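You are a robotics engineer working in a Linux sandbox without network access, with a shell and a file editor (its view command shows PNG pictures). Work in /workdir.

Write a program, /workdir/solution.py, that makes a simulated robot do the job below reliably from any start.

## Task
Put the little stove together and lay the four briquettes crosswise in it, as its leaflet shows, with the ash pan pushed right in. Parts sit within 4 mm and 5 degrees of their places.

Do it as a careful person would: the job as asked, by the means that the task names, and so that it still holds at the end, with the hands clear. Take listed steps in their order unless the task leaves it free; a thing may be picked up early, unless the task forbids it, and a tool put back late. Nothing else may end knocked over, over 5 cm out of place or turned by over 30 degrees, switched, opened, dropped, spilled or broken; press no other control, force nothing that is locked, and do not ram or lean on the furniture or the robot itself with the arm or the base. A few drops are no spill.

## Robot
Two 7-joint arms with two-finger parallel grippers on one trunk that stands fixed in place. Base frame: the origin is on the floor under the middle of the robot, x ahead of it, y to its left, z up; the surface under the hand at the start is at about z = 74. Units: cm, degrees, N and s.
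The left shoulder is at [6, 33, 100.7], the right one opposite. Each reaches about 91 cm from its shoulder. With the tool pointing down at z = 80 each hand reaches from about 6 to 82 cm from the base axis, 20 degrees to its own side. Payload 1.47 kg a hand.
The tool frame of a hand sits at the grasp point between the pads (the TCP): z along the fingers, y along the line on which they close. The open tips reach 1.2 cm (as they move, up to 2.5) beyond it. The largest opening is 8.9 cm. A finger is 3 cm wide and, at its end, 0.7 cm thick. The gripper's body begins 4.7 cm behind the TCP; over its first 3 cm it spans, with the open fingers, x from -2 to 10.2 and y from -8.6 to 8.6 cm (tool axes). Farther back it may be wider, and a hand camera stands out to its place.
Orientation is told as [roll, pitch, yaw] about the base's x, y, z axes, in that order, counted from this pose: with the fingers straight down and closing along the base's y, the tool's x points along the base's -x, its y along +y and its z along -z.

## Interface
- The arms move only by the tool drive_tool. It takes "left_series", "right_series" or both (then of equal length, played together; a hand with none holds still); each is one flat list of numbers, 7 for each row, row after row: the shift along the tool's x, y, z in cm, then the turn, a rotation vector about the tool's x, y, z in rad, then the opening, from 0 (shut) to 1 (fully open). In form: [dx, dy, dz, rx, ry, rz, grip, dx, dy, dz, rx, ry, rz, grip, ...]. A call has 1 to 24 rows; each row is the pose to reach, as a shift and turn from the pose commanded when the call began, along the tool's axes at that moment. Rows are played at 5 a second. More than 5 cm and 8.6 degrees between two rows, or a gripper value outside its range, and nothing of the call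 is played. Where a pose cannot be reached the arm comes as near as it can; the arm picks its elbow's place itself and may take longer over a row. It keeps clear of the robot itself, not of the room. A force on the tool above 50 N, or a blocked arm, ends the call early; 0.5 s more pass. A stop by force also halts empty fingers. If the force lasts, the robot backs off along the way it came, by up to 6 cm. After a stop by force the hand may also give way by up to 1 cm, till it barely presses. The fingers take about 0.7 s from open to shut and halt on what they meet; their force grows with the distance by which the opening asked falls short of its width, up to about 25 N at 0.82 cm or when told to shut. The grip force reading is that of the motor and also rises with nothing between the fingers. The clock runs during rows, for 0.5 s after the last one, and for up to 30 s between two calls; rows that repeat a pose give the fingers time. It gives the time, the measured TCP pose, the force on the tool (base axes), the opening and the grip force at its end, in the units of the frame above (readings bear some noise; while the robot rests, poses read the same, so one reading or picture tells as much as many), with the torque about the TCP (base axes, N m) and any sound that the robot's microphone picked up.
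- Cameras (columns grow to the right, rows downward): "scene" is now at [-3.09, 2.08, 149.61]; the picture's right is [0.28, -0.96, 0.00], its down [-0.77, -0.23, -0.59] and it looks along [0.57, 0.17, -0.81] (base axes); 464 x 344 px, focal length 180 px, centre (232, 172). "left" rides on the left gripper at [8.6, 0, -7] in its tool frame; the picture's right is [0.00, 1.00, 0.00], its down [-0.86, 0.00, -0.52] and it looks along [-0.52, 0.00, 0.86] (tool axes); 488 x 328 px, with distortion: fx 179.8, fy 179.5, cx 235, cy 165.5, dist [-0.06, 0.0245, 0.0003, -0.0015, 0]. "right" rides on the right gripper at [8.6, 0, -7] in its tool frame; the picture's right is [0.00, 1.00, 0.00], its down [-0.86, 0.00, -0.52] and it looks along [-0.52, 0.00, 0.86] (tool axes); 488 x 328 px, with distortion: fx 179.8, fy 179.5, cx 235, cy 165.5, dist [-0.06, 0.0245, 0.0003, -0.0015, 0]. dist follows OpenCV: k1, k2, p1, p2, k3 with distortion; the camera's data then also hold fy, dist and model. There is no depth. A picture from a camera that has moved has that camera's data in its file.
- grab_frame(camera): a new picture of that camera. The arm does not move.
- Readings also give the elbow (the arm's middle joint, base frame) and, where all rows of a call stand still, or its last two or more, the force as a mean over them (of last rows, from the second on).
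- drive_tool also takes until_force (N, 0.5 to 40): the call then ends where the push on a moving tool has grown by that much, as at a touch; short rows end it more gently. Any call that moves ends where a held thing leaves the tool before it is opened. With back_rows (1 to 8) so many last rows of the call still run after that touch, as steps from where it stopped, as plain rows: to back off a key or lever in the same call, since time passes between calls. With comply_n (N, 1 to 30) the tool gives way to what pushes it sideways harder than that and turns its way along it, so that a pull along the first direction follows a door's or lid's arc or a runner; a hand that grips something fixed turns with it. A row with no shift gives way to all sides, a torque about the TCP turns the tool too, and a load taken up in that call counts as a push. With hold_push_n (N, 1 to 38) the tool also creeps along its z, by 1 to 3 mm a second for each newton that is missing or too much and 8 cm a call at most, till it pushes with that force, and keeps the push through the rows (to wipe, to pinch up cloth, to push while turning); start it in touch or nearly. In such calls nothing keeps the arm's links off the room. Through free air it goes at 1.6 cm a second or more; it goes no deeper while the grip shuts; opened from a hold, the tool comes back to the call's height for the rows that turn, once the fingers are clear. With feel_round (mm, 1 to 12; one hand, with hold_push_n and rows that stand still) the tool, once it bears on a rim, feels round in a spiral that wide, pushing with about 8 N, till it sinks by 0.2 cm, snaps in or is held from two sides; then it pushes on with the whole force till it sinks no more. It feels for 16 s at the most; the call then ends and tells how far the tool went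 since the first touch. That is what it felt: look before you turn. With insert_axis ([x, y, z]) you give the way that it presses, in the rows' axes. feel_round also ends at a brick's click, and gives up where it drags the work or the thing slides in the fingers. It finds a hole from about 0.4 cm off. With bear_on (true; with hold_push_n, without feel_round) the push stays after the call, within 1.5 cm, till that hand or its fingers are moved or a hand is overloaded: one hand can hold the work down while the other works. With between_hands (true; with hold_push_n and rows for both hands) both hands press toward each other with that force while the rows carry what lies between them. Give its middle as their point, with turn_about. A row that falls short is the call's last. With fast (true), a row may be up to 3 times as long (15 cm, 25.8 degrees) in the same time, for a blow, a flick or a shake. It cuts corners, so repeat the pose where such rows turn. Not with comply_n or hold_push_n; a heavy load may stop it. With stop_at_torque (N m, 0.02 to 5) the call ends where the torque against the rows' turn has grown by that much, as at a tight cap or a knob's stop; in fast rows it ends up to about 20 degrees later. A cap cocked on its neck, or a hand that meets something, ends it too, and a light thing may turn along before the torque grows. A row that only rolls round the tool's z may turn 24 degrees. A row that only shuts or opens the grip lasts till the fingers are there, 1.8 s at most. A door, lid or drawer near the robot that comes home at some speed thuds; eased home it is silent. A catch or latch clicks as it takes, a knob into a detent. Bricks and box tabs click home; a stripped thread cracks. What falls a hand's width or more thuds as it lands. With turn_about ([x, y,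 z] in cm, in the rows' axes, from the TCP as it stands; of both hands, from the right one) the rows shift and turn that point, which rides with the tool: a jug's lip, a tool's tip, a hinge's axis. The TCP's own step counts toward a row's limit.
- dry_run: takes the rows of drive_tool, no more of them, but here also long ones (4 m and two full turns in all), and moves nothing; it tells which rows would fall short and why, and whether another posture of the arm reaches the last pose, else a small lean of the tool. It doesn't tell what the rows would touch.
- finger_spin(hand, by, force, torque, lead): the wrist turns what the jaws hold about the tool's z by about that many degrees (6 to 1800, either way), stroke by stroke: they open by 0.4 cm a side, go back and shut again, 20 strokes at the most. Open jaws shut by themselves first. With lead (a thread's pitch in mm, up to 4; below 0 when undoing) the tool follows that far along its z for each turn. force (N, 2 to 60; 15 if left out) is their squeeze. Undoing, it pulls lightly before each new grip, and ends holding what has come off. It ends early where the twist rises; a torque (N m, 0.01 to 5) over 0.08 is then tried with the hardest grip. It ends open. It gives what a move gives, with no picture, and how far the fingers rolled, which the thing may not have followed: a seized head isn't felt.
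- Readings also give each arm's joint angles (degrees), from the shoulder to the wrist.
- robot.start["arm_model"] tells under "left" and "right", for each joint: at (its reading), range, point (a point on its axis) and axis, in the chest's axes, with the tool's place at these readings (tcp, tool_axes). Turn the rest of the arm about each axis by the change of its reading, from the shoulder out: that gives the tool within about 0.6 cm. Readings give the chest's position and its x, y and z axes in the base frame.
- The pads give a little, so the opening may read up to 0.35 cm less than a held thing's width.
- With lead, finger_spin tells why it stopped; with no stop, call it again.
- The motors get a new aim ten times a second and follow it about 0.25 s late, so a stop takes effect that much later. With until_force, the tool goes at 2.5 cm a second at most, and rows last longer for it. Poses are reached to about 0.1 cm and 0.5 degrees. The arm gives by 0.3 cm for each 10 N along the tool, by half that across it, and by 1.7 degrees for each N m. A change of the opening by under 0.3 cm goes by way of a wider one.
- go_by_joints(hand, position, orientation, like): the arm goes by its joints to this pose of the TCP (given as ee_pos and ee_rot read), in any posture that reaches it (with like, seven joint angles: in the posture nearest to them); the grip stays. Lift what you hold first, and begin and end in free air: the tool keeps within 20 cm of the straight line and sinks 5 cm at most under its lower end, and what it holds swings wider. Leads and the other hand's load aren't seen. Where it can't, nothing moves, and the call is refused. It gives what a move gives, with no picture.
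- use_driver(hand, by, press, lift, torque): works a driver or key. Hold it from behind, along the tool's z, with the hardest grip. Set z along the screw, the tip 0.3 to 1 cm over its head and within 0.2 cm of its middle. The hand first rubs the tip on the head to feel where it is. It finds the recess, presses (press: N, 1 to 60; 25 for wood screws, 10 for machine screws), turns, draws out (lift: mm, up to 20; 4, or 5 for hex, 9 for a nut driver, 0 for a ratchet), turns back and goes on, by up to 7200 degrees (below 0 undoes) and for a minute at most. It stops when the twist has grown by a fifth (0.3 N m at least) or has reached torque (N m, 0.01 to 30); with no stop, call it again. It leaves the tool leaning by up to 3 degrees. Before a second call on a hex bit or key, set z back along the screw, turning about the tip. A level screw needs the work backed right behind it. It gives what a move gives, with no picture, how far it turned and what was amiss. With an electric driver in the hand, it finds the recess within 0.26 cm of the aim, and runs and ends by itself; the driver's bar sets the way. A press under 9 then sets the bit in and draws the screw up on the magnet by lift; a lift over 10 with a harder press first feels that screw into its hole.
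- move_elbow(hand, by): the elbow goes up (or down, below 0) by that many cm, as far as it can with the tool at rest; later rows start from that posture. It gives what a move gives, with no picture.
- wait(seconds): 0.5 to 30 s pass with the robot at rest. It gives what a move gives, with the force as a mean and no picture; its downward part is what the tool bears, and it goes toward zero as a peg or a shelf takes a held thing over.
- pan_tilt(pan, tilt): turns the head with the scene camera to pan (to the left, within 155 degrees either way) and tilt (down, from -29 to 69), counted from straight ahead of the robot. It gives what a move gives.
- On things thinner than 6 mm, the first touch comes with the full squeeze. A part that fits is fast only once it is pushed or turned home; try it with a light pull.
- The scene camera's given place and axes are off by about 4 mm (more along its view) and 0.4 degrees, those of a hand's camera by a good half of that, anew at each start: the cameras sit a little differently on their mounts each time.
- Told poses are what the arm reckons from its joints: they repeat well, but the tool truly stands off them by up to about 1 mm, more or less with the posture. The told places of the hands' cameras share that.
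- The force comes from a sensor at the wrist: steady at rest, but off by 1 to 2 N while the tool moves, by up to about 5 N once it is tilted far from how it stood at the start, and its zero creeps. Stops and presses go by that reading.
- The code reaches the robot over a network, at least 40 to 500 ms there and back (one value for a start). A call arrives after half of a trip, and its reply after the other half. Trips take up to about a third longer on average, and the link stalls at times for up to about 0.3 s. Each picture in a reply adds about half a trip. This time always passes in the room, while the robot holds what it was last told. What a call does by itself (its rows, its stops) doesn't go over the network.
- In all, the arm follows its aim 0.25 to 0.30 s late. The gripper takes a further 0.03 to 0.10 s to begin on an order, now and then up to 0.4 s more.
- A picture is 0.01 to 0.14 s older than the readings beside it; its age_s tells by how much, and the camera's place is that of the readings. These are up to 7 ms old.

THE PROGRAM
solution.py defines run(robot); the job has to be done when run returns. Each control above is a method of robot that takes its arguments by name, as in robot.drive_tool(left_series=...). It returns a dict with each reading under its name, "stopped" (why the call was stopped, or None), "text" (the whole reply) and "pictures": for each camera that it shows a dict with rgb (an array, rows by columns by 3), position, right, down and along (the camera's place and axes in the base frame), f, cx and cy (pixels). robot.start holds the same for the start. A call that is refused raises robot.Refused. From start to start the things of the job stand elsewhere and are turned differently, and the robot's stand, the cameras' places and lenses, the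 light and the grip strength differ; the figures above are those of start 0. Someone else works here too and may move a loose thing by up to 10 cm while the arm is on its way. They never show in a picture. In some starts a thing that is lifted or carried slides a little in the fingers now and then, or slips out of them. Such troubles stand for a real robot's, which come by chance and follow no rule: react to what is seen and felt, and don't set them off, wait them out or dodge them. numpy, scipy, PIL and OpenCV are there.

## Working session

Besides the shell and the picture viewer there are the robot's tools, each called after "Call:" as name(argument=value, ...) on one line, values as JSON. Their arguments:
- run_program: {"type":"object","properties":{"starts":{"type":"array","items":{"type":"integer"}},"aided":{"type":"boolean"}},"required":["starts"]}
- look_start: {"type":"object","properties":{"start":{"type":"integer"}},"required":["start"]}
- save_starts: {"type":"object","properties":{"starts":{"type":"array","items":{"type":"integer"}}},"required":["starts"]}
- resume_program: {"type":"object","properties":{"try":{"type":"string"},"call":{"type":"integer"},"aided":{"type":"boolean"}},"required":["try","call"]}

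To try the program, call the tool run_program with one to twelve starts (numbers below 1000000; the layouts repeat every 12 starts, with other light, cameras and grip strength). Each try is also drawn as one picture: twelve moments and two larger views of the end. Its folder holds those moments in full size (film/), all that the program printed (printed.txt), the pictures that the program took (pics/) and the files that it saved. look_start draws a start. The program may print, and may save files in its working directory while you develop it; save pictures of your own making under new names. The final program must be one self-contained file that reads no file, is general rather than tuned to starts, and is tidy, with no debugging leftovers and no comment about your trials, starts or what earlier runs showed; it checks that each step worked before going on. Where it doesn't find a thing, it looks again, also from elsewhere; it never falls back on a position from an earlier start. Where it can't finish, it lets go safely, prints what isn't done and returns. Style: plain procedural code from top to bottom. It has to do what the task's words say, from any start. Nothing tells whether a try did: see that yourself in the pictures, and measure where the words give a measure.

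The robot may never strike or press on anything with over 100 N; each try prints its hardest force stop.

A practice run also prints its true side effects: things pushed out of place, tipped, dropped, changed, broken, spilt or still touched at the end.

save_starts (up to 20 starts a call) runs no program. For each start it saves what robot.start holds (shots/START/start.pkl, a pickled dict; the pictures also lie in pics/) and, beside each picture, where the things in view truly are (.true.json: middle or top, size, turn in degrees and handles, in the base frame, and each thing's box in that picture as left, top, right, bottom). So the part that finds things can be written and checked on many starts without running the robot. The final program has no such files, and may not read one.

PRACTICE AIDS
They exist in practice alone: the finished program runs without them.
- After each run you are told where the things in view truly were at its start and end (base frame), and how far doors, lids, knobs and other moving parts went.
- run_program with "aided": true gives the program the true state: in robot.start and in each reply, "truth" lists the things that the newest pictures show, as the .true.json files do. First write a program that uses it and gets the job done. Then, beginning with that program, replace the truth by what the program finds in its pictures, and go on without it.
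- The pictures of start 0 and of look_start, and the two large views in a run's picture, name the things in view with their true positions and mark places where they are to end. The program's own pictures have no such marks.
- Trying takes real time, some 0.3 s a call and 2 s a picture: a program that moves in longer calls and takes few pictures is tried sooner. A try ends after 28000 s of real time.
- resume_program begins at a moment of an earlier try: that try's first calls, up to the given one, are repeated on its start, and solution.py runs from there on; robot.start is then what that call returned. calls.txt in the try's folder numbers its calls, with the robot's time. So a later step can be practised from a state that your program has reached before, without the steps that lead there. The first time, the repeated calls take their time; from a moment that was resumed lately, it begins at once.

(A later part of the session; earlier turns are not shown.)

View /workdir/pics/a.png

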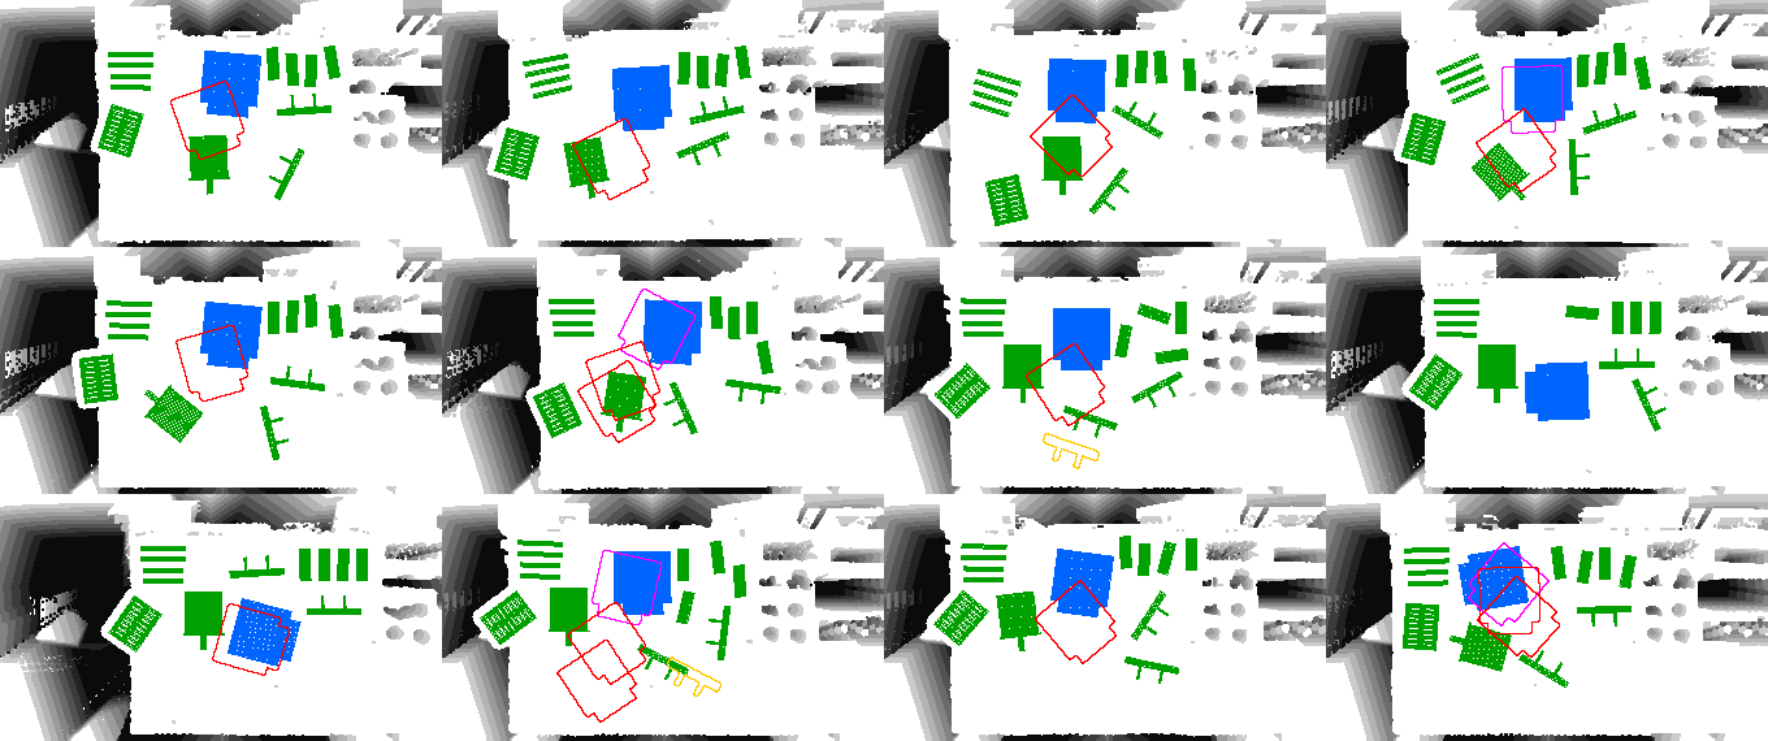

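```bash
cd /workdir; ls; cat src/a_head.py; cat src/b_models.py
```

```text
dev.py
exp1.py
exp2.py
exp3.py
exp4.py
exp5.py
explib.py
fitdev.py
mont.py
o1.txt
o2.txt
pics
q1.pkl
runs
shots
show.py
solution.py
src
start0
t1.py
t2.py
t3.py
t4.py
t5.py
t6.py
t7.py
t8.py
t9.py
tools.py
"""Puts the test stove together as its leaflet shows.

Every part is found in the hand cameras' pictures by its colour and outline, and measured by
fitting a model of its edges. The fits are tight, so each part is measured again in the hand,
together with the frame, just before it goes in. Units: cm, degrees and N.
"""
import functools
import itertools

import cv2
import numpy as np
from numpy.linalg import inv, norm
from scipy.spatial.transform import Rotation

HANDS = ("left", "right")
UP = np.array([0.0, 0.0, 1.0])

state = {}   # robot, its last reading, grip orders, camera mounts, table height and colour
parts = []   # the frame, then each other part: kind, pose, and whether it is built in


class Trouble(Exception):
    """A step did not work."""


# ---------------------------------------------------------------- poses

def pose(shift=(0, 0, 0), turn=(0, 0, 0)):
    """A 4 x 4 pose from a shift and a rotation vector in degrees."""
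    T = np.eye(4)
    T[:3, :3] = Rotation.from_rotvec(np.array(turn, float), degrees=True).as_matrix()
    T[:3, 3] = shift
    return T


def flat(x, y, z, yaw):
    return pose((x, y, z), (0, 0, yaw))


def placed(T, points):
    return np.asarray(points, float) @ T[:3, :3].T + T[:3, 3]


def turn_of(T):
    return Rotation.from_matrix(T[:3, :3]).as_rotvec(degrees=True)


def yaw_of(T):
    return np.degrees(np.arctan2(T[1, 0], T[0, 0]))


def wrap(angle):
    return (angle + 180) % 360 - 180


def unit(v):
    return v / np.maximum(norm(v, axis=-1, keepdims=True), 1e-9)


def gap(A, B):
    """Distance and angle between two poses."""
    return norm(A[:3, 3] - B[:3, 3]), norm(turn_of(inv(A) @ B))


DOWN = pose(turn=(0, 180, 0))   # the tool with its fingers straight down



# ---------------------------------------------------------------- shapes of the parts and the hand

def box(xs, ys, zs, mirror=""):
    """A box as its two corners, and its mirror images across the named axes."""
    return [np.sort([[a * xs[0], b * ys[0], zs[0]], [a * xs[1], b * ys[1], zs[1]]], axis=0)
            for a in (1, -1)[:1 + ("x" in mirror)] for b in (1, -1)[:1 + ("y" in mirror)]]


# Each shape stands on z = 0, and the fingers close on it along its y. The frame's front is its -y.
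SHAPES = {kind: np.array(boxes) for kind, boxes in {
    "frame": box((-8.6, 8.6), (-7.8, 7.8), (0, 0.5)) + box((-6.15, 6.15), (-11.3, -7.8), (0, 0.5))
    + box((7, 8.6), (-7.8, 7.8), (0, 4.9), "x") + box((5.8, 7), (-7.8, 7.8), (0, 4.3), "x")
    + box((-7, 7), (6.1, 7.8), (0, 4.9)) + box((-7, 7), (-7.8, -6.1), (3.9, 4.9))
    + box((6.9, 8.6), (6.1, 7.8), (4.3, 13.55), "xy") + box((6.02, 6.9), (5.22, 6.1), (4.3, 13.55), "xy")
    + box((8.34, 8.6), (5.03, 6.1), (4.9, 13.55), "xy") + box((5.83, 6.9), (7.54, 7.8), (4.9, 13.55), "xy"),
    "pan": box((0, 12.92), (-5.6, 5.6), (0, 0.2)) + box((0, 12.92), (5.4, 5.6), (0, 2.55), "y")
    + box((12.72, 12.92), (-5.6, 5.6), (0, 2.55)) + box((-0.27, 0), (-6.2, 6.2), (0, 3.63))
    + box((-4.71, 0), (-0.75, 0.75), (0.67, 2.64)),
    "grate": box((-6.85, 6.85), (-0.78, 0.78), (0, 0.6)) + box((-6.85, 6.85), (3.85, 5.05), (0, 0.6), "y")
    + box((5.82, 6.85), (-4, 4), (0, 0.6), "x")
    + sum((box((1.553 * i - 0.39, 1.553 * i + 0.39), (-4, 4), (0, 0.6)) for i in range(-3, 4)), [])
    + box((-2.96, 2.96), (-0.35, 0.35), (0, 1.68)) + box((-4.47, 4.47), (4.33, 4.77), (0, 1), "y"),
    "briquette": box((-4.8, 4.8), (-1.6, 1.6), (1.1, 2.4)) + box((-4.8, 4.8), (-0.65, 0.65), (0.15, 3.35))
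    + box((-4.8, 4.8), (-1.22, 1.22), (0.53, 2.97)),
    "narrow tile": box((-6, 6), (-0.6, 0.6), (0, 8.5)),
    "wide tile": box((-6.8, 6.8), (-0.6, 0.6), (0, 8.5)),
    "pot rest": box((-8.3, 8.3), (-0.9, 0.9), (0, 0.96)) + box((3.1, 3.7), (0.9, 4.96), (0, 0.96), "x")
    + box((3.1, 3.7), (1.27, 4.96), (0, 1.96), "x"),
}.items()}
PINS = np.array(box((7.35, 8.15), (6.6, 7.4), (13.55, 15.1), "xy"))
RACK_SLOT = np.array(box((-5, 5), (0.7, 1.6), (-0.8, 1.8), "y") + box((-5, 5), (-1.6, 1.6), (-0.8, -0.1)))
BRIQUETTE_SKIN = np.array([[end * (4.3 + 0.7 * np.sin(a)), r * np.cos(b), 1.75 + r * np.sin(b)]
                           for end in (1, -1) for a in np.radians([0, 22, 45, 68, 90])
                           for r in [1.05 + 0.7 * np.cos(a)] for b in np.radians(np.arange(0, 360, 15))])

# The leaflet's steps: each part and its place in the frame.
PLACES = [("pan", flat(0, -7.8, 0.5, 90)), ("grate", flat(0, 0, 4.3, 0)),
          ("briquette", flat(0, 2.68, 4.9, 0)), ("briquette", flat(0, -2.68, 4.9, 0)),
          ("briquette", flat(2.68, 0, 8.4, 90)), ("briquette", flat(-2.68, 0, 8.4, 90)),
          ("narrow tile", flat(7.62, 0, 4.9, 90)), ("narrow tile", flat(-7.62, 0, 4.9, 90)),
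          ("wide tile", flat(0, 6.82, 4.9, 0)), ("wide tile", flat(0, -6.82, 4.9, 0)),
          ("pot rest", flat(7.75, 0, 13.55, 90)), ("pot rest", flat(-7.75, 0, 13.55, -90))]

FULL_OPENING = 8.89


def solid(kind):
    return np.concatenate([SHAPES[kind], PINS]) if kind == "frame" else SHAPES[kind]


def tip_reach(width):
    """How far the fingertips reach beyond the grasp point; they swing on links."""
    return np.sqrt(5.5 ** 2 - (width / 2 - 0.9) ** 2) - 3.0


def hand_boxes(width):
    w, tip = width / 2, tip_reach(width)
    return np.array(box((-1.6, 1.6), (w, w + 0.75), (tip - 1, tip), "y")
                    + box((-1.6, 1.6), (w, w + 1.2), (tip - 4, tip - 1), "y")
                    + box((-1.6, 1.6), (w + 0.3, w + 2.5), (tip - 6, tip - 3.6), "y")
                    + box((-0.8, 0.8), (w + 1, w + 4), (tip - 7, tip - 5.2), "y")
                    + box((-0.8, 0.8), (1, w + 4.9), (tip - 9.5, tip - 6.2), "y")
                    + box((-2.3, 3.3), (-5.4, 5.4), (-10, -4.7)) + box((-3.9, 3.9), (-5.2, 5.2), (-20, -9))
                    + box((-5.7, -3), (-1.8, 1.8), (-12, -8.4)) + box((3.7, 8.7), (-1, 1), (-12.8, -9.3))
                    + box((8, 11.5), (-1.3, 1.3), (-9.8, -6.6)))


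def distance_to(boxes, points):
    """Distance of each point from the nearest box, below 0 inside it."""
    out = np.maximum(boxes[:, 0] - points[:, None], points[:, None] - boxes[:, 1])
    return (norm(np.maximum(out, 0), axis=2) + np.minimum(out.max(2), 0)).min(1)


def hides(boxes, eye, points):
    """Whether a box stands between the eye and each point."""
    ray = (eye - points)[:, None] + 1e-9
    a, b = (boxes[:, 0] + 0.004 - points[:, None]) / ray, (boxes[:, 1] - 0.004 - points[:, None]) / ray
    enters, leaves = np.minimum(a, b).max(2), np.maximum(a, b).min(2)
    return ((enters < leaves) & (leaves > 0) & (enters < 1)).any(1)


def skin(boxes, step):
    """Points on the outside of the boxes."""
    points = []
    for low, high in boxes:
        grid = np.array(list(itertools.product(
            *[np.linspace(a, b, int(np.ceil((b - a) / step)) + 1) for a, b in zip(low, high)])))
        points.append(grid[(np.isclose(grid, low) | np.isclose(grid, high)).any(1)])
    points = np.concatenate(points)
    return points[distance_to(boxes, points) > -0.01]


@functools.cache
def edges(kind):
    """Points along the edges of a shape, and the edge's direction at each."""
    boxes, points, directions = SHAPES[kind], [], []
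    for axis in range(3):
        along, u, v = np.roll(np.eye(3), -axis, axis=0)
        steps = np.arange((boxes @ along).min() + 0.151, (boxes @ along).max(), 0.3)
        grid = np.array(list(itertools.product(steps, np.unique(boxes @ u), np.unique(boxes @ v)))) @ [along, u, v]
        for shift in (-0.14, 0.14):
            filled = sum(distance_to(boxes, grid + shift * along + 0.01 * (a * u + b * v)) < 0
                         for a in (1, -1) for b in (1, -1))
            grid = grid[filled % 2 == 1]
        points.append(grid)
        directions.append(np.tile(along, (len(grid), 1)))
    return np.concatenate(points), np.concatenate(directions)
```

```bash
cd /workdir; cat src/c_vision.py
```

```text
# ---------------------------------------------------------------- pictures

CAMERA = pose((8.6, 0, -7), (0, -31.15, 0)) @ pose(turn=(0, 0, 90))   # in the tool's frame

# kind: its colour, the height at which its outline is sought, and how true its shape is
LOOKS = {"frame": ("blue", 0.5, 0.03), "pan": ("steel", 1.5, 0.04), "grate": ("dark", 0.6, 0.03),
         "briquette": ("dark", 1.75, 0.12), "pot rest": ("dark", 0.9, 0.03),
         "narrow tile": ("beige", 8.5, 0.06), "wide tile": ("red", 8.5, 0.06)}


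def ramp(x, zero, one):
    return np.clip((x - zero) / (one - zero), 0, 1)


def camera(view):
    return view["told"] @ state["mount"][view["hand"]]


def pixels(view, points):
    """Projects points given in the camera's frame."""
    depth = np.maximum(points[..., 2], 0.3)
    x, y = points[..., 0] / depth, points[..., 1] / depth
    fx, fy, cx, cy, k1, k2, p1, p2, k3 = view["lens"]
    r = np.minimum(x * x + y * y, 4)
    s = 1 + r * (k1 + r * (k2 + r * k3))
    return np.stack([fx * (x * s + 2 * p1 * x * y + p2 * (r + 2 * x * x)) + cx,
                     fy * (y * s + p1 * (r + 2 * y * y) + 2 * p2 * x * y) + cy], -1)


def sample(image, uv, method=cv2.INTER_LINEAR):
    """Reads an image at a list or a grid of pixels; it is 0 outside."""
    if uv.ndim == 2:
        return sample(image, uv[:, None], method)[:, 0]
    return cv2.remap(image, np.clip(uv, -9, 9999).astype(np.float32), None, method)


def seen_at(view, image, points):
    return sample(image, pixels(view, placed(inv(camera(view)), points)))


def uncovered(view, things):
    """A mask of the pixels that show none of the things' boxes."""
    mask = np.ones(view["image"].shape[:2], np.uint8)
    for boxes, T in things:
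        for piece in boxes:
            points = placed(inv(camera(view)) @ T, skin(piece[None], 3))
            if (points[:, 2] > 1).any():
                cv2.fillConvexPoly(mask, cv2.convexHull(np.rint(pixels(view, points[points[:, 2] > 1])).astype(np.int32)), 0)
    return cv2.erode(mask, np.ones((5, 5)), borderValue=0).astype(np.float32)


def view_of(hand, picture, width):
    told = pose(picture["position"])
    told[:3, :3] = Rotation.from_matrix(np.array([picture["right"], picture["down"], picture["along"]]).T).as_matrix()
    view = {"hand": hand, "told": told, "image": cv2.GaussianBlur(picture["rgb"].astype(np.float32), (0, 0), 0.5),
            "lens": (picture["f"], picture.get("fy", picture["f"]), picture["cx"], picture["cy"],
                     *picture.get("dist", np.zeros(5)))}
    view["clear"] = uncovered(view, [(hand_boxes(width)[:-2], told @ inv(CAMERA))])
    return view


def look(hand):
    return view_of(hand, state["robot"].grab_frame(camera=hand)["pictures"][hand], opening(hand))


def log_colour(view):
    return np.log(cv2.GaussianBlur(view["image"], (0, 0), 0.6) + 4)


def learn_wood(hand, views):
    """Takes the bench's colour in this camera as the measure for all other colours."""
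    bench = np.array([(x, y, state["table"]) for x in range(35, 75) for y in range(-30, 30)], float)
    tones = np.concatenate([seen_at(view, log_colour(view), bench)[seen_at(view, view["clear"], bench) > 0.9]
                            for view in views])
    state["wood"][hand] = np.median(tones[tones[:, 0] - tones[:, 2] > 0.2], axis=0)


def colour(view, name):
    """For each pixel, how well it matches a named colour, from 0 to 1."""
    if "wood" not in view:
        r, g, b = np.moveaxis(log_colour(view) - state["wood"][view["hand"]], 2, 0)
        warm, green, light = r - b, g - (r + b) / 2, (r + g + b) / 3
        blue = ramp(warm, -0.75, -1.05)
        grey = ramp(warm + 0.35 * np.minimum(light + 0.3, 0), -0.2, -0.45) * ramp(green, 0.03, 0)
        grey *= ramp(warm, -1.25, -0.95)
        red = ramp(green, -0.08, -0.16) * ramp(warm, 0, 0.2)
        view.update(blue=blue, dark=grey * ramp(light, 0.1, -0.1), steel=np.maximum(grey * ramp(light, -0.5, 0), red),
                    beige=ramp(green, -0.01, 0.02) * ramp(green - 0.2 * warm, 0.03, 0.06) * ramp(light, -1.5, 0.6),
                    red=red * ramp(light, -2, 0), wood=ramp(abs(warm), 0.18, 0.08) * ramp(abs(green), 0.05, 0.025))
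    return view[name]


# ---------------------------------------------------------------- fitting a shape to pictures

def in_sight(view, points, others):
    """Which points lie in the picture, hidden neither by the hand nor by other things."""
    seen = seen_at(view, view["clear"], points) > 0.9
    for boxes, T in others:
        seen[seen] = ~hides(boxes, placed(inv(T), camera(view)[:3, 3]), placed(inv(T), points[seen]))
    return seen


def visible_edges(kind, T, view, others):
    """Edge points that the view shows, their directions, and on which sides the part lies."""
    to_camera = inv(camera(view)) @ T
    eye = inv(to_camera)[:3, 3]
    if kind == "briquette":
        hull = cv2.convexHull(pixels(view, placed(to_camera, BRIQUETTE_SKIN)).astype(np.float32), returnPoints=False)
        corners = BRIQUETTE_SKIN[hull[:, 0]]
        runs = [(a + (b - a) * (i + 0.5) / n, unit(b - a)) for a, b in zip(corners, np.roll(corners, -1, 0))
                for n in [int(norm(b - a) / 0.3) + 1] for i in range(n)]
        points, directions = np.moveaxis(np.array(runs), 1, 0)
    else:
        points, directions = edges(kind)
        every = slice(None, None, 2 if norm(eye) > 30 and len(points) > 1000 else 1)
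        points, directions = points[every], directions[every]
    keep = in_sight(view, placed(T, points), [*others, (solid(kind), T)])
    keep &= norm(np.cross(directions, unit(points - eye)), axis=1) > 0.3
    points, directions = points[keep], directions[keep]
    across = unit(np.cross(directions, points - eye))
    margin = 0.6 if kind == "briquette" else 0.15
    sides = np.array([hides(SHAPES[kind], eye, eye + 3 * (points + s * margin * across - eye)) for s in (1, -1)]).T
    if kind == "briquette":
        inward = (across * ((0, 0, 1.75) - points)).sum(1)
        sides = np.array([inward > 0, inward <= 0]).T
    return points, directions, sides


def edge_evidence(kind, T, view, others, about, span):
    """Across each visible edge: the picture's contrast, and how the edge moves with part and camera."""
    points, directions, sides = visible_edges(kind, T, view, others)
    if len(points) < 5:
        return None
    to_camera = inv(camera(view)) @ T
    q = placed(to_camera, points)
    uv = pixels(view, q)
    along = unit(pixels(view, placed(to_camera, points + 0.01 * directions)) - uv)
    normal = along[:, ::-1] * (1, -1)
    rate = np.stack([((pixels(view, q + 0.01 * e) - uv) * normal).sum(1) / 0.01 for e in np.eye(3)], 1)
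    to_about = inv(about) @ camera(view)
    push = rate @ to_about[:3, :3].T
    J = np.zeros((len(q), 18))
    J[:, :6] = np.c_[push, np.radians(np.cross(placed(to_about, q), push))]
    J[:, 6 + 6 * HANDS.index(view["hand"]):][:, :6] = -np.c_[rate, np.radians(np.cross(q, rate))]

    line = uv[:, None] + np.arange(-span - 2, span + 2.1, 0.5)[:, None] * normal[:, None]
    tones = sum(sample(view["image"], line + s * along[:, None], cv2.INTER_CUBIC) for s in (-1, 0, 1)) / 3
    contrast = norm(tones[:, 5:-3] - tones[:, 3:-5], axis=2) * sample(view["clear"], line[:, 4:-4])
    own = sample(colour(view, LOOKS[kind][0]), line)
    own = np.maximum(own[:, 8:] * sides[:, :1], own[:, :-8] * sides[:, 1:])

    offsets = uv[:, None] - uv
    apart = abs((offsets * normal[:, None]).sum(2))
    crowded = ((apart > 0.4) & (apart < 2.6) & (norm(offsets, axis=2) < 4.5) & (abs(normal @ normal.T) > 0.8)).any(1)
    error = np.hypot(0.3, LOOKS[kind][2] * norm(rate, axis=1)) * np.where(crowded, 3, 1)
    return J, contrast, 0.3 + 0.7 * ramp(own, 0, 0.5), error, ~sides.all(1)


def best_twist(J, strength, spread, span):
    """Of many twists within the spread, the one that puts most edges on contrast."""
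    few = slice(None, None, len(J) // 500 + 1)
    J, strength = J[few, :6], strength[few]
    best, rows = np.zeros(6), np.arange(len(J))
    for scale in (1, 0.3, 0.1):
        blur = max(0.1 * scale * np.median(norm(J * spread, axis=1)), 0.5)
        soft = cv2.GaussianBlur(strength.astype(np.float32), (0, 1), 2 * blur)
        twists = best + SCATTER * spread * scale
        at = np.clip(np.rint(2 * (twists @ J.T + span)).astype(int), 0, 4 * span)
        best = twists[np.argmax(soft[rows, at].mean(1) * (1 - 0.01 * ((twists / spread) ** 2).sum(1)))]
    return best


SCATTER = np.vstack([np.zeros(6), np.random.default_rng(0).normal(size=(4000, 6))])


def fit(kind, T, views, spread, others=(), about=None, calibrate=False):
    """Fits a part's pose to the pictures, and with calibrate also the cameras' mounts.

    spread is how far the pose may be off, along and about the axes of about (or its own).
    Returns the pose and the share of its outline that the pictures bear out.
    """
    about = T if about is None else about
    spread = np.concatenate([spread, np.tile(np.repeat([0.2, 0.4], 3), 2) * (1 if calibrate else 1e-4)])
    total, share = np.zeros(18), 0.0
    for span in (36, 8, 4):
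        evidence = [e for e in (edge_evidence(kind, T, v, others, about, span) for v in views) if e]
        if not evidence:
            return T, 0.0
        J, contrast, own, error, outline = (np.concatenate(column) for column in zip(*evidence))
        twist = np.zeros(18)
        if span > 8:
            twist[:6] = best_twist(J, np.minimum(contrast, 25) * own / error[:, None] ** 0.5, spread[:6], span)
        else:
            left, middle, right = contrast[:, :-2], contrast[:, 1:-1], contrast[:, 2:]
            peaks = ((middle >= left) & (middle > right)) * np.sqrt(middle) * own[:, 1:-1]
            places = np.arange(0.5 - span, span - 0.4, 0.5) + 0.25 * (left - right) / np.minimum(left + right - 2 * middle, -1e-3)
            rows = np.arange(len(J))
            for loose in np.array([1, 0.6, 0.3, 0.1]) * span / 4:
                width = np.minimum(error, 1.5) + loose
                pick = np.argmax(peaks * np.exp(-0.5 * ((places - (J @ twist)[:, None]) / (2 * width[:, None])) ** 2), 1)
                offset = places[rows, pick]
                firm = ramp(middle[rows, pick], 3, 14) * own[rows, pick + 1] * (peaks[rows, pick] > 0)
                for _ in range(3):
                    weight = 0.2 * firm / error ** 2 / (1 + ((offset - J @ twist) / width) ** 2) ** 2
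                    twist = np.linalg.solve((J.T * weight) @ J + np.diag(spread ** -2.0),
                                            (J.T * weight) @ offset - total / spread ** 2)
            borne = (abs(offset - J @ twist) < 0.3 + 1.2 * np.minimum(error, 1.5)) * ramp(firm, 0.1, 0.5)
            counts = np.where(outline, 1, 0.4)
            share = borne @ counts / (counts.sum() + 8)
        total += twist
        step = about @ pose(twist[:3], twist[3:6]) @ inv(about)
        T, about = step @ T, step @ about
        for hand, change in zip(HANDS, twist[6:].reshape(2, 6) * calibrate):
            state["mount"][hand] = state["mount"][hand] @ pose(change[:3], change[3:])
    return T, share


def on_table(shift, turn, height=0.05):
    """The spread of a pose that can only slide and turn on a level surface."""
    return np.array([shift, shift, height, 0.1, 0.1, turn])


# ---------------------------------------------------------------- finding parts

CELL = 0.4
BENCH = np.stack(np.meshgrid(np.arange(18, 94, CELL), np.arange(-66, 70, CELL), indexing="ij"), -1)


def bench_points(height):
    return np.dstack([BENCH, np.full(BENCH.shape[:2], state["table"] + height)])


def candidates(kind, views, others, base, count):
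    """Scores and level poses at which the part's colour, seen from above, has the part's outline."""
    name, height, _ = LOOKS[kind]
    points = bench_points(base + height)
    total, weights = 0, 1e-9
    for view in views:
        rays = camera(view)[:3, 3] - points
        weight = seen_at(view, view["clear"] * uncovered(view, others), points)
        weight = weight * (np.maximum(rays[..., 2], 0) / norm(rays, axis=2)) ** 4
        total = total + weight * np.log1p(8 * seen_at(view, colour(view, name), points))
        weights = weights + weight
    plan = (np.expm1(total / weights) / 8).astype(np.float32)
    flattened = SHAPES[kind] * (1, 1, 0) + [(0, 0, -9), (0, 0, 9)]
    cells = np.stack(np.meshgrid(*[np.arange(-40, 41) * CELL] * 2, [0], indexing="ij"), -1).reshape(-1, 3)
    yaws = np.arange(0, 360 if kind in ("frame", "pan", "pot rest") else 180, 4)
    scores = []
    for yaw in yaws:
        outside = distance_to(flattened, placed(flat(0, 0, 0, -yaw), cells)).reshape(81, 81)
        inner, ring = ramp(outside, 0.2, -0.2), ramp(outside, -0.2, 0.2) * (outside < 1.1)
        scores.append(cv2.filter2D(plan, -1, inner / inner.sum() - ring / ring.sum()))
    scores, found = np.array(scores), []
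    for _ in range(count):
        k, i, j = np.unravel_index(scores.argmax(), scores.shape)
        if scores[k, i, j] < 0.1:
            break
        found.append((scores[k, i, j], flat(*BENCH[i, j], state["table"] + base, yaws[k])))
        scores[abs(wrap((yaws - yaws[k]) * 360 / (yaws[-1] + 4))) < 50, max(i - 6, 0):i + 7, max(j - 6, 0):j + 7] = 0
    return found


def footprint(kind, T):
    """Distance of each bench cell from the part, seen from above."""
    points = placed(T, skin(SHAPES[kind], CELL))[:, :2]
    i, j = np.clip(np.rint((points - BENCH[0, 0]) / CELL).astype(int), 0, np.array(BENCH.shape[:2]) - 1).T
    free = np.ones(BENCH.shape[:2], np.uint8)
    free[i, j] = 0
    return cv2.distanceTransform(free, cv2.DIST_L2, 5) * CELL


def things(*but):
    """Boxes and poses of all that is known, but for the named parts."""
    known = [(solid(p["kind"]), p["pose"]) for p in parts if all(p is not q for q in but)]
    return known + [(RACK_SLOT, T) for T in state["rack"]]


def frame_pose():
    return parts[0]["pose"]


def set_frame(F):
    """Notes a new pose of the frame; what is built in goes along."""
    change = F @ inv(frame_pose())
    for part in parts:
        if part["built"]:
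            part["pose"] = change @ part["pose"]


def find_frame(views):
    """Finds the frame. The first time, the two cameras' mounts are measured on it as well."""
    first, results = not parts, []
    for score, T in candidates("frame", views, [], 0, 6):
        if first:
            state["mount"] = {hand: np.eye(4) for hand in HANDS}
        inside = [(solid(p["kind"]), T @ inv(frame_pose()) @ p["pose"]) for p in parts[1:] if p["built"]]
        T, share = fit("frame", T, views, on_table(0.6, 3), inside, calibrate=first)
        T, share = fit("frame", T, views, on_table(0.2, 1), inside, calibrate=first)
        results.append((score + share, share, T, dict(state["mount"])))
    if not results or max(r[1] for r in results) < 0.6:
        return False
    _, _, F, state["mount"] = max(results, key=lambda r: r[0])
    if first:
        parts.append({"kind": "frame", "pose": F, "built": True})
    set_frame(F)
    return True


def find_loose_parts(views):
    """Finds all parts that are not built in yet. Returns the kinds of which one is missing."""
    parts[:], state["rack"], missing = [p for p in parts if p["built"]], [], []
    for kind in ("pan", "grate", "narrow tile", "wide tile", "pot rest", "briquette"):
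        wanted = sum(k == kind for k, _ in PLACES) - sum(p["kind"] == kind for p in parts)
        if not wanted:
            continue
        results, base = [], 0.8 * ("tile" in kind)
        for score, T in candidates(kind, views, things()[:1], base, wanted + 5):
            T, share = fit(kind, T, views, on_table(0.5, 3), things() + [(RACK_SLOT, T)] * ("tile" in kind))
            results.append((score + share, T))
        for value, T in sorted(results, key=lambda r: -r[0]):
            body = placed(T, skin(SHAPES[kind], 1))
            shared = np.mean([distance_to(boxes, placed(inv(P), body)) < 0.3 for boxes, P in things()], axis=1)
            if wanted and value > 0.95 and shared.max() < 0.15:
                parts.append({"kind": kind, "pose": T, "built": False})
                state["rack"] += [T] * ("tile" in kind)
                wanted -= 1
        missing += [kind] * wanted
    return missing


def map_clutter(views):
    """For each bench cell, up to what height something unknown may stand there."""
    masks = [view["clear"] * uncovered(view, things()) for view in views]
    taken = np.min([footprint(p["kind"], p["pose"]) for p in parts], axis=0) > 2
    state["clutter"] = np.zeros(BENCH.shape[:2])
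    for height in np.arange(0, 17, 2.0):
        points = bench_points(height)
        seen = np.array([seen_at(view, mask, points) > 0.9 for view, mask in zip(views, masks)])
        wood = np.array([seen_at(view, colour(view, "wood"), points) > 0.5 for view in views])
        taken &= (seen & wood).sum(0) < 0.4 * seen.sum(0)
        state["clutter"][cv2.morphologyEx(taken.astype(np.uint8), cv2.MORPH_OPEN, np.ones((2, 2))) > 0] = height + 1


def at_cells(grid, points):
    """Reads a map of the bench at level positions."""
    cells = np.clip(np.rint((points[..., :2] - BENCH[0, 0]) / CELL).astype(int), 0, np.array(grid.shape) - 1)
    return grid[cells[..., 0], cells[..., 1]]
```

```bash
cd /workdir; cat src/d_motion.py; cat src/e_plan.py; cat exp5.py
```

```text
# ---------------------------------------------------------------- arms

SHOULDER = {"left": np.array([6.0, 33.0, 100.7]), "right": np.array([6.0, -33.0, 100.7])}
SIDE = {"left": 1, "right": -1}


def call(control, **arguments):
    state["reading"] = getattr(state["robot"], control)(**arguments)
    return state["reading"]


def tool_pose(hand):
    T = pose(state["reading"][hand + "_ee_pos"])
    T[:3, :3] = Rotation.from_euler("xyz", state["reading"][hand + "_ee_rot"], degrees=True).as_matrix()
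    return T @ DOWN


def opening(hand):
    return state["reading"][hand + "_opening"]


def bearing(hand, point):
    out = point - SHOULDER[hand]
    return np.degrees(np.arctan2(out[1], out[0]))


def lean_and_yaw(T):
    """Splits a tool's orientation into a yaw followed by a lean about a level axis."""
    axis = np.cross(-UP, T[:3, 2])
    lean = unit(axis) * np.degrees(np.arctan2(norm(axis), -T[2, 2]))
    return lean, yaw_of(pose(turn=-lean) @ T @ DOWN)


def posture(hand, T):
    """With the elbow up: the cm that the arm could still stretch, and the roll of its last joint."""
    out = T[:3, 3] - 24.7 * T[:3, 2] - SHOULDER[hand]
    along = unit(out - T[:3, 2] * (out @ T[:3, 2]))
    return 64.9 - norm(out - 7.6 * along), np.degrees(np.arctan2(along @ T[:3, 1], along @ T[:3, 0]))


def in_reach(hand, T):
    """The pose, leant toward the shoulder as far as the arm needs it."""
    axis = unit(np.cross(T[:3, 3] - SHOULDER[hand], UP))
    for lean in range(0, 50, 2):
        leant = pose(T[:3, 3], lean * axis) @ pose(-T[:3, 3]) @ T
        if posture(hand, leant)[0] > 1.5:
            break
    return leant


def rows_between(hand, A, B, roll, step):
    """Poses from A to B; the tool turns the way round that the last joint allows."""
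    (lean_a, yaw_a), (lean_b, yaw_b) = lean_and_yaw(A), lean_and_yaw(B)
    turn = wrap(yaw_b - yaw_a)
    roll += turn - bearing(hand, B[:3, 3]) + bearing(hand, A[:3, 3])
    extra = -360 * np.sign(roll) * (abs(roll) > 180 and abs(turn) > 15)
    degrees = abs(turn + extra) + norm(lean_b - lean_a)
    count = int(np.ceil(max(norm(B[:3, 3] - A[:3, 3]) / step, degrees / min(8.0, 2.5 * step + 1), 1)))
    rows = [pose(A[:3, 3] + s * (B[:3, 3] - A[:3, 3]), lean_a + s * (lean_b - lean_a))
            @ flat(0, 0, 0, yaw_a + s * (turn + extra)) @ DOWN for s in np.arange(1, count + 1) / count]
    return rows, roll + extra


def move(hand, *poses, step=4.0, width=None, **options):
    """Drives the tool through the poses. Returns why it was stopped, or None."""
    if width is not None:
        state["grip"][hand] = float(np.clip(width / FULL_OPENING, 0, 1))
    rows, at = [], tool_pose(hand)
    roll = SIDE[hand] * state["reading"][hand + "_joint angles"][6]
    for T in poses:
        more, roll = rows_between(hand, at, T, roll, step)
        rows, at = rows + more, T
    origin = tool_pose(hand)
    for chunk in np.array_split(np.array(rows), int(np.ceil(len(rows) / 24))):
        series = [[*R[:3, 3], *np.radians(turn_of(R)), state["grip"][hand]] for R in inv(origin) @ chunk]
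        stopped = call("drive_tool", **{hand + "_series": np.ravel(series).tolist()}, **options)["stopped"]
        if stopped:
            return stopped
        origin = chunk[-1]
    return None


def set_grip(hand, width):
    state["grip"][hand] = float(np.clip(width / FULL_OPENING, 0, 1))
    call("drive_tool", **{hand + "_series": [0, 0, 0, 0, 0, 0, state["grip"][hand]] * 3})


# ---------------------------------------------------------------- choosing grasps

# kind: where the fingertips close on it, its width there, the opening to come with,
# and how far the tool may lean along the part and across it
GRIPS = {"pan": ((-2.9, 0, 0.35), 1.5, 4.0, 10, 3), "grate": ((0, 0, 0.72), 0.7, 3.0, 10, 3),
         "briquette": ((0, 0, 1.25), 3.5, 4.9, 30, 24), "pot rest": ((0, 0, 0.15), 1.8, 3.6, 15, 4),
         "narrow tile": ((0, 0, 6.6), 1.2, 2.4, 20, 7), "wide tile": ((0, 0, 6.6), 1.2, 2.4, 20, 7)}
OVERHEAD = 17.5   # height over the bench at which things are carried
PAN_RUN = 14.2    # how far in front of its place the pan starts


def raised(T, height):
    return pose((0, 0, height)) @ T


@functools.cache
def hand_skin(width):
    return skin(hand_boxes(width), 0.7)


def strain(hand, T):
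    """A cost for being near the end of the arm's reach or of the wrist's roll."""
    spare, roll = posture(hand, T)
    return 2 * max(2.5 - spare, 0) ** 2 + 100 * (spare < 0.3) + (max(abs(roll) - 130, 0) / 8) ** 2 + abs(roll) / 300


def crowding(T, width, others):
    """A cost for the hand coming close to things; 100 or more where it would touch a known one."""
    points = placed(T, hand_skin(width))
    points = points[points[:, 2] < state["table"] + OVERHEAD]
    cost = min(np.sum(points[:, 2] - state["table"] < at_cells(state["clutter"], points)) / 15, 15)
    for boxes, P in others:
        local = placed(inv(P), points)
        near = local[((local > boxes[:, 0].min(0) - 1) & (local < boxes[:, 1].max(0) + 1)).all(1)]
        if len(near):
            distance = distance_to(boxes, near).min()
            cost += 8 * max(1 - distance, 0) ** 2 + 100 * (distance < 0.03)
    return cost


def way_in(kind, goal, built):
    """The part's poses from over its goal down to it."""
    start = goal @ pose((-PAN_RUN, 0, 0)) if kind == "pan" and built else goal
    top = state["table"] + OVERHEAD - goal[2, 3]
    return [raised(start, height) for height in np.linspace(top, 0, 6)] + [goal]


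def best_goal(hand, part, grip, goal, built):
    """Of the ways round in which the part may lie at its goal, the one that suits this grip best."""
    options, others = [], things(part)
    for flip in (0,) if part["kind"] in ("pan", "pot rest") else (0, 180):
        tools = [T @ grip for T in way_in(part["kind"], goal @ flat(0, 0, 0, flip), built)]
        cost = max(strain(hand, T) for T in tools[1:])
        if cost < 300:
            cost += max(crowding(T, GRIPS[part["kind"]][1] + 0.6, others) for T in tools[2:])
        options.append((cost, flip))
    return min(options)


def best_grasp(part, goal, built):
    """Cost, hand, the tool's pose on the part, and the tilt that gripping gives the part."""
    site, width, wide, most, most_across = GRIPS[part["kind"]]
    pivot = pose((0, 0, 1.75) if part["kind"] == "briquette" else site)
    others, options = things(part), []
    for hand, flip, lean in itertools.product(HANDS, (0, 180), np.arange(-most, most + 1, 5.0)):
        grip = (pose(site, (0, 0, flip)) @ pose((np.clip(-0.04 * lean, -0.8, 0.8), 0, 0), (0, lean, 0))
                @ DOWN @ pose((0, 0, -tip_reach(width) - 1.5 * np.tan(np.radians(abs(lean))))))
        for across in np.linspace(-most_across, most_across, 9):
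            tilt = pivot @ pose(turn=(across, 0, 0)) @ inv(pivot)
            tools = [part["pose"] @ tilt @ raised(grip, height) for height in (0, 2, 4.5)]
            cost = 6 * (lean / most) ** 2 + 5 * (across / most_across) ** 2 + strain(hand, tools[2])
            options.append((cost, hand, grip, tilt, tools))
    best, placing = (np.inf,), {}
    for cost, hand, grip, tilt, tools in sorted(options, key=lambda option: option[0]):
        if cost > min(best[0], 300):
            break
        if (hand, id(grip)) not in placing:
            placing[hand, id(grip)] = best_goal(hand, part, grip, goal, built)[0]
        cost += placing[hand, id(grip)]
        if cost < best[0]:
            cost += max(crowding(T, wide, others) for T in tools)
            best = min(best, (cost, hand, grip, tilt), key=lambda option: option[0])
    return best


# ---------------------------------------------------------------- choosing where the frame stands

# Level poses are pairs of complex numbers here: a position and a heading.
POSTS = np.array([7.3 + 6.5j, -7.3 + 6.5j, 7.3 - 6.5j, -7.3 - 6.5j])
REACH = {"pan": 68, "grate": 67, "briquette": 69, "narrow tile": 66, "wide tile": 66, "pot rest": 68}
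TRAIL = 14.5   # drawn by a post, the frame follows like a trailer of this length
FIXED = 1 << 20


def level(T):
    return complex(*T[:2, 3]), complex(*T[:2, 0])


def lifted(position, heading):
    return flat(position.real, position.imag, state["table"], np.degrees(np.angle(heading)))


def at_level(grid, points):
    return at_cells(grid, np.stack([points.real, points.imag], -1))


def drawn(position, heading, post, pull):
    """The frame's pose after a post has been drawn by a straight pull."""
    angle = np.angle(heading * post / pull)
    turned = heading * np.exp(1j * (2 * np.arctan(np.tan(angle / 2) * np.exp(-abs(pull) / TRAIL)) - angle))
    return position + pull + (heading - turned) * post, turned


def frame_outline():
    corners = np.array([8.6 + 7.8j, 8.6 - 7.8j, 6.2 - 7.8j, 6.2 - 11.3j, 0.8 - 11.3j, 0.8 - 12.8j])
    corners = np.concatenate([corners, -corners[::-1].conj()])
    return np.concatenate([np.linspace(a, b, int(abs(b - a) / 1.2) + 1, endpoint=False)
                           for a, b in zip(corners, np.roll(corners, -1))])


def pan_corridor():
    return np.array([x + 1j * y for x in np.linspace(-6.6, 6.6, 11) for y in np.arange(-11.3, -28, -1.2)
                     if y > -23 or abs(x) < 3])


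def beyond_reach(position, heading, places):
    """By how many cm the worst of these places lies too far for the hands that can fetch its part."""
    worst = np.zeros(np.shape(position))
    for kind, seat in places:
        spots = np.array([-10.7j, -(10.7 + PAN_RUN) * 1j] if kind == "pan" else [level(seat)[0]])
        spots = np.asarray(position)[..., None] + np.asarray(heading)[..., None] * spots
        for part in (p for p in parts if p["kind"] == kind and not p["built"]):
            far = {hand: norm((part["pose"][:3, 3] - SHOULDER[hand])[:2]) for hand in HANDS}
            over = [np.maximum(abs(spots - complex(*SHOULDER[hand][:2])) - REACH[kind], 26 - spots.real).max(-1)
                    for hand in HANDS if far[hand] <= max(min(far.values()), 66)]
            worst = np.maximum(worst, np.min(over, axis=0))
    return worst


def obstacle_map():
    """For each bench cell, one bit for each loose part that lies there, and FIXED for the rest."""
    position, heading = level(frame_pose())
    bits = np.where(cv2.dilate(state["clutter"], np.ones((5, 5))) > 0, FIXED, 0)
    room = np.full(bits.shape, 9.0)
    for i, part in enumerate(parts):
        if not part["built"]:
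            distance = footprint(part["kind"], part["pose"])
            margin = np.clip(at_level(distance, position + heading * frame_outline()).min() - 0.45, 0, 0.9)
            bits |= np.where(distance <= margin, FIXED if "tile" in part["kind"] else 1 << i, 0)
            room = np.minimum(room, distance) if part["kind"] != "pan" else room
    for T in state["rack"]:
        bits |= np.where(footprint("narrow tile", T) <= 0.9, FIXED, 0)
    return bits, room


def in_pans_way(bits, position, heading):
    pans = sum(1 << i for i, part in enumerate(parts) if part["kind"] == "pan")
    corridor = np.asarray(position)[..., None] + np.asarray(heading)[..., None] * pan_corridor()
    return np.bitwise_or.reduce(at_level(bits, corridor), axis=-1) & ~pans


def plan_frame(needed, later):
    """Up to three pulls that bring the places within reach, and the parts that lie in the way."""
    bits, room = obstacle_map()
    outline, farthest = frame_outline(), max(frame_pose()[0, 3], 60) + 1
    lengths, ways = np.arange(1.5, 25, 1.5), np.exp(1j * np.radians(np.arange(0, 360, 15)))
    shoulders = np.array([complex(*SHOULDER[hand][:2]) for hand in HANDS])

    def judge(position, heading, hit, effort):
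        if needed[0][0] == "pan":
            hit = hit | in_pans_way(bits, position, heading)
        gap = at_level(room, position[:, None] + heading[:, None] * outline).min(1)
        return (effort + 25 * sum((hit >> i) & 1 for i in range(len(parts))) + 1000 * (hit >= FIXED)
                + 30 * beyond_reach(position, heading, needed) + np.minimum(3 * beyond_reach(position, heading, later), 15)
                + 2.5 * np.maximum(5 - gap, 0)), hit

    position, heading = level(frame_pose())
    cost, hit = judge(np.array([position]), np.array([heading]), np.array([0]), 0.0)
    best, beam = (cost[0], hit[0], []), [(position, heading, 0, 0.0, [])]
    for _ in range(3):
        grown = []
        for (position, heading, swept, effort, pulls), post in itertools.product(beam, POSTS):
            pull = ways[abs(np.angle(heading * post / ways)) < np.radians(115), None] * lengths
            to, turned = drawn(position, heading, post, pull)
            touched = np.bitwise_or.reduce(at_level(bits, to[..., None] + turned[..., None] * outline), axis=2)
            touched = np.bitwise_or.accumulate(touched, axis=1) | swept
            hitch = position + heading * post
            far = np.maximum(abs((hitch + pull)[..., None] - shoulders), abs(hitch - shoulders)).min(2)
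            keep = (touched < FIXED) & (far < 67) & (to.real < farthest) & (abs(pull) > 2)
            if keep.any():
                pull, to, turned, touched = pull[keep], to[keep], turned[keep], touched[keep]
                spent = effort + 7 + 0.3 * abs(pull)
                cost, hit = judge(to, turned, touched, spent)
                grown += [(cost[i], hit[i], (to[i], turned[i], touched[i], spent[i], pulls + [(post, pull[i])]))
                          for i in np.argsort(cost)[:40:2]]
        grown.sort(key=lambda option: option[0])
        if grown and grown[0][0] < best[0]:
            best = (*grown[0][:2], grown[0][2][4])
        beam = [option[2] for option in grown[:80:2]]
    if best[1] >= FIXED:
        raise Trouble("there is no room to slide the pan in")
    return best[2], [part for i, part in enumerate(parts) if best[1] >> i & 1]


def free_spot(part, pulls):
    """A pose on the bench for a part, clear of all else and of where the frame is going."""
    position, heading = level(frame_pose())
    used = [position + heading * frame_outline()]
    for post, pull in pulls:
        used += [p + h * frame_outline() for p, h in zip(*drawn(position, heading, post, pull * np.linspace(0.1, 1, 10)))]
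        position, heading = drawn(position, heading, post, pull)
    used = np.concatenate(used + [position + heading * pan_corridor()])
    room = cv2.distanceTransform((state["clutter"] == 0).astype(np.uint8), cv2.DIST_L2, 5) * CELL
    room = np.min([room] + [footprint(p["kind"], p["pose"]) for p in parts if p is not part], axis=0)
    body, options = skin(SHAPES[part["kind"]], 1.5), []
    now, facing = level(part["pose"])
    for x, y, turn in itertools.product(range(30, 68, 2), range(-44, 45, 2), (0, 45, 90, 135)):
        T = lifted(complex(x, y), facing * np.exp(1j * np.radians(turn)))
        points = placed(T, body)
        gap = at_cells(room, points).min()
        if gap > 1.5 and points[:, 0].min() > 26:
            gap = min(gap, abs((points[::4, 0] + 1j * points[::4, 1])[:, None] - used[::2]).min() - 1)
            options.append((6 * max(6 - gap, 0) + 100 * (gap < 1) + 0.5 * abs(complex(x, y) - now) + turn / 45, T))
    return min(options, key=lambda option: option[0])[1]

import pickle
FULL_OPENING=8.89
def viewpoint(hand, point, distance, roll, pitch=20):
    T = flat(0, 0, 0, bearing(hand, point) + 180 + roll) @ pose(turn=(0, pitch, 0)) @ DOWN
    T[:3, 3] = point - placed(T, np.array([8.6, 0, -7]) + distance * np.array([-0.34, 0, 0.94]))
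    return in_reach(hand, T)
def park(hand):
    s=SIDE[hand]
    call('go_by_joints',hand=hand,position=[36,s*55,106],orientation=[0,0,wrap(180+s*36)],like=[-36,-20,0,120,0,80,0])
def run(robot):
    state.update(robot=robot,reading=robot.start,grip={'left':1,'right':1})
    V=[]
    for h in HANDS: park(h)
    for h in HANDS:
        s=SIDE[h]
        for x,y,roll in ((42,22,-60),(68,31,0),(62,6,60)):
            T=viewpoint(h,np.array([x,s*y+3,74.]),36,s*roll)
            r=move(h,T)
            V.append((h,robot.grab_frame(camera=h)['pictures'][h],{k:v for k,v in state['reading'].items() if k!='pictures'}))
        move(h,flat(36,s*55,106,180+s*36)@DOWN)
    pickle.dump(V,open('survey.pkl','wb'))
```

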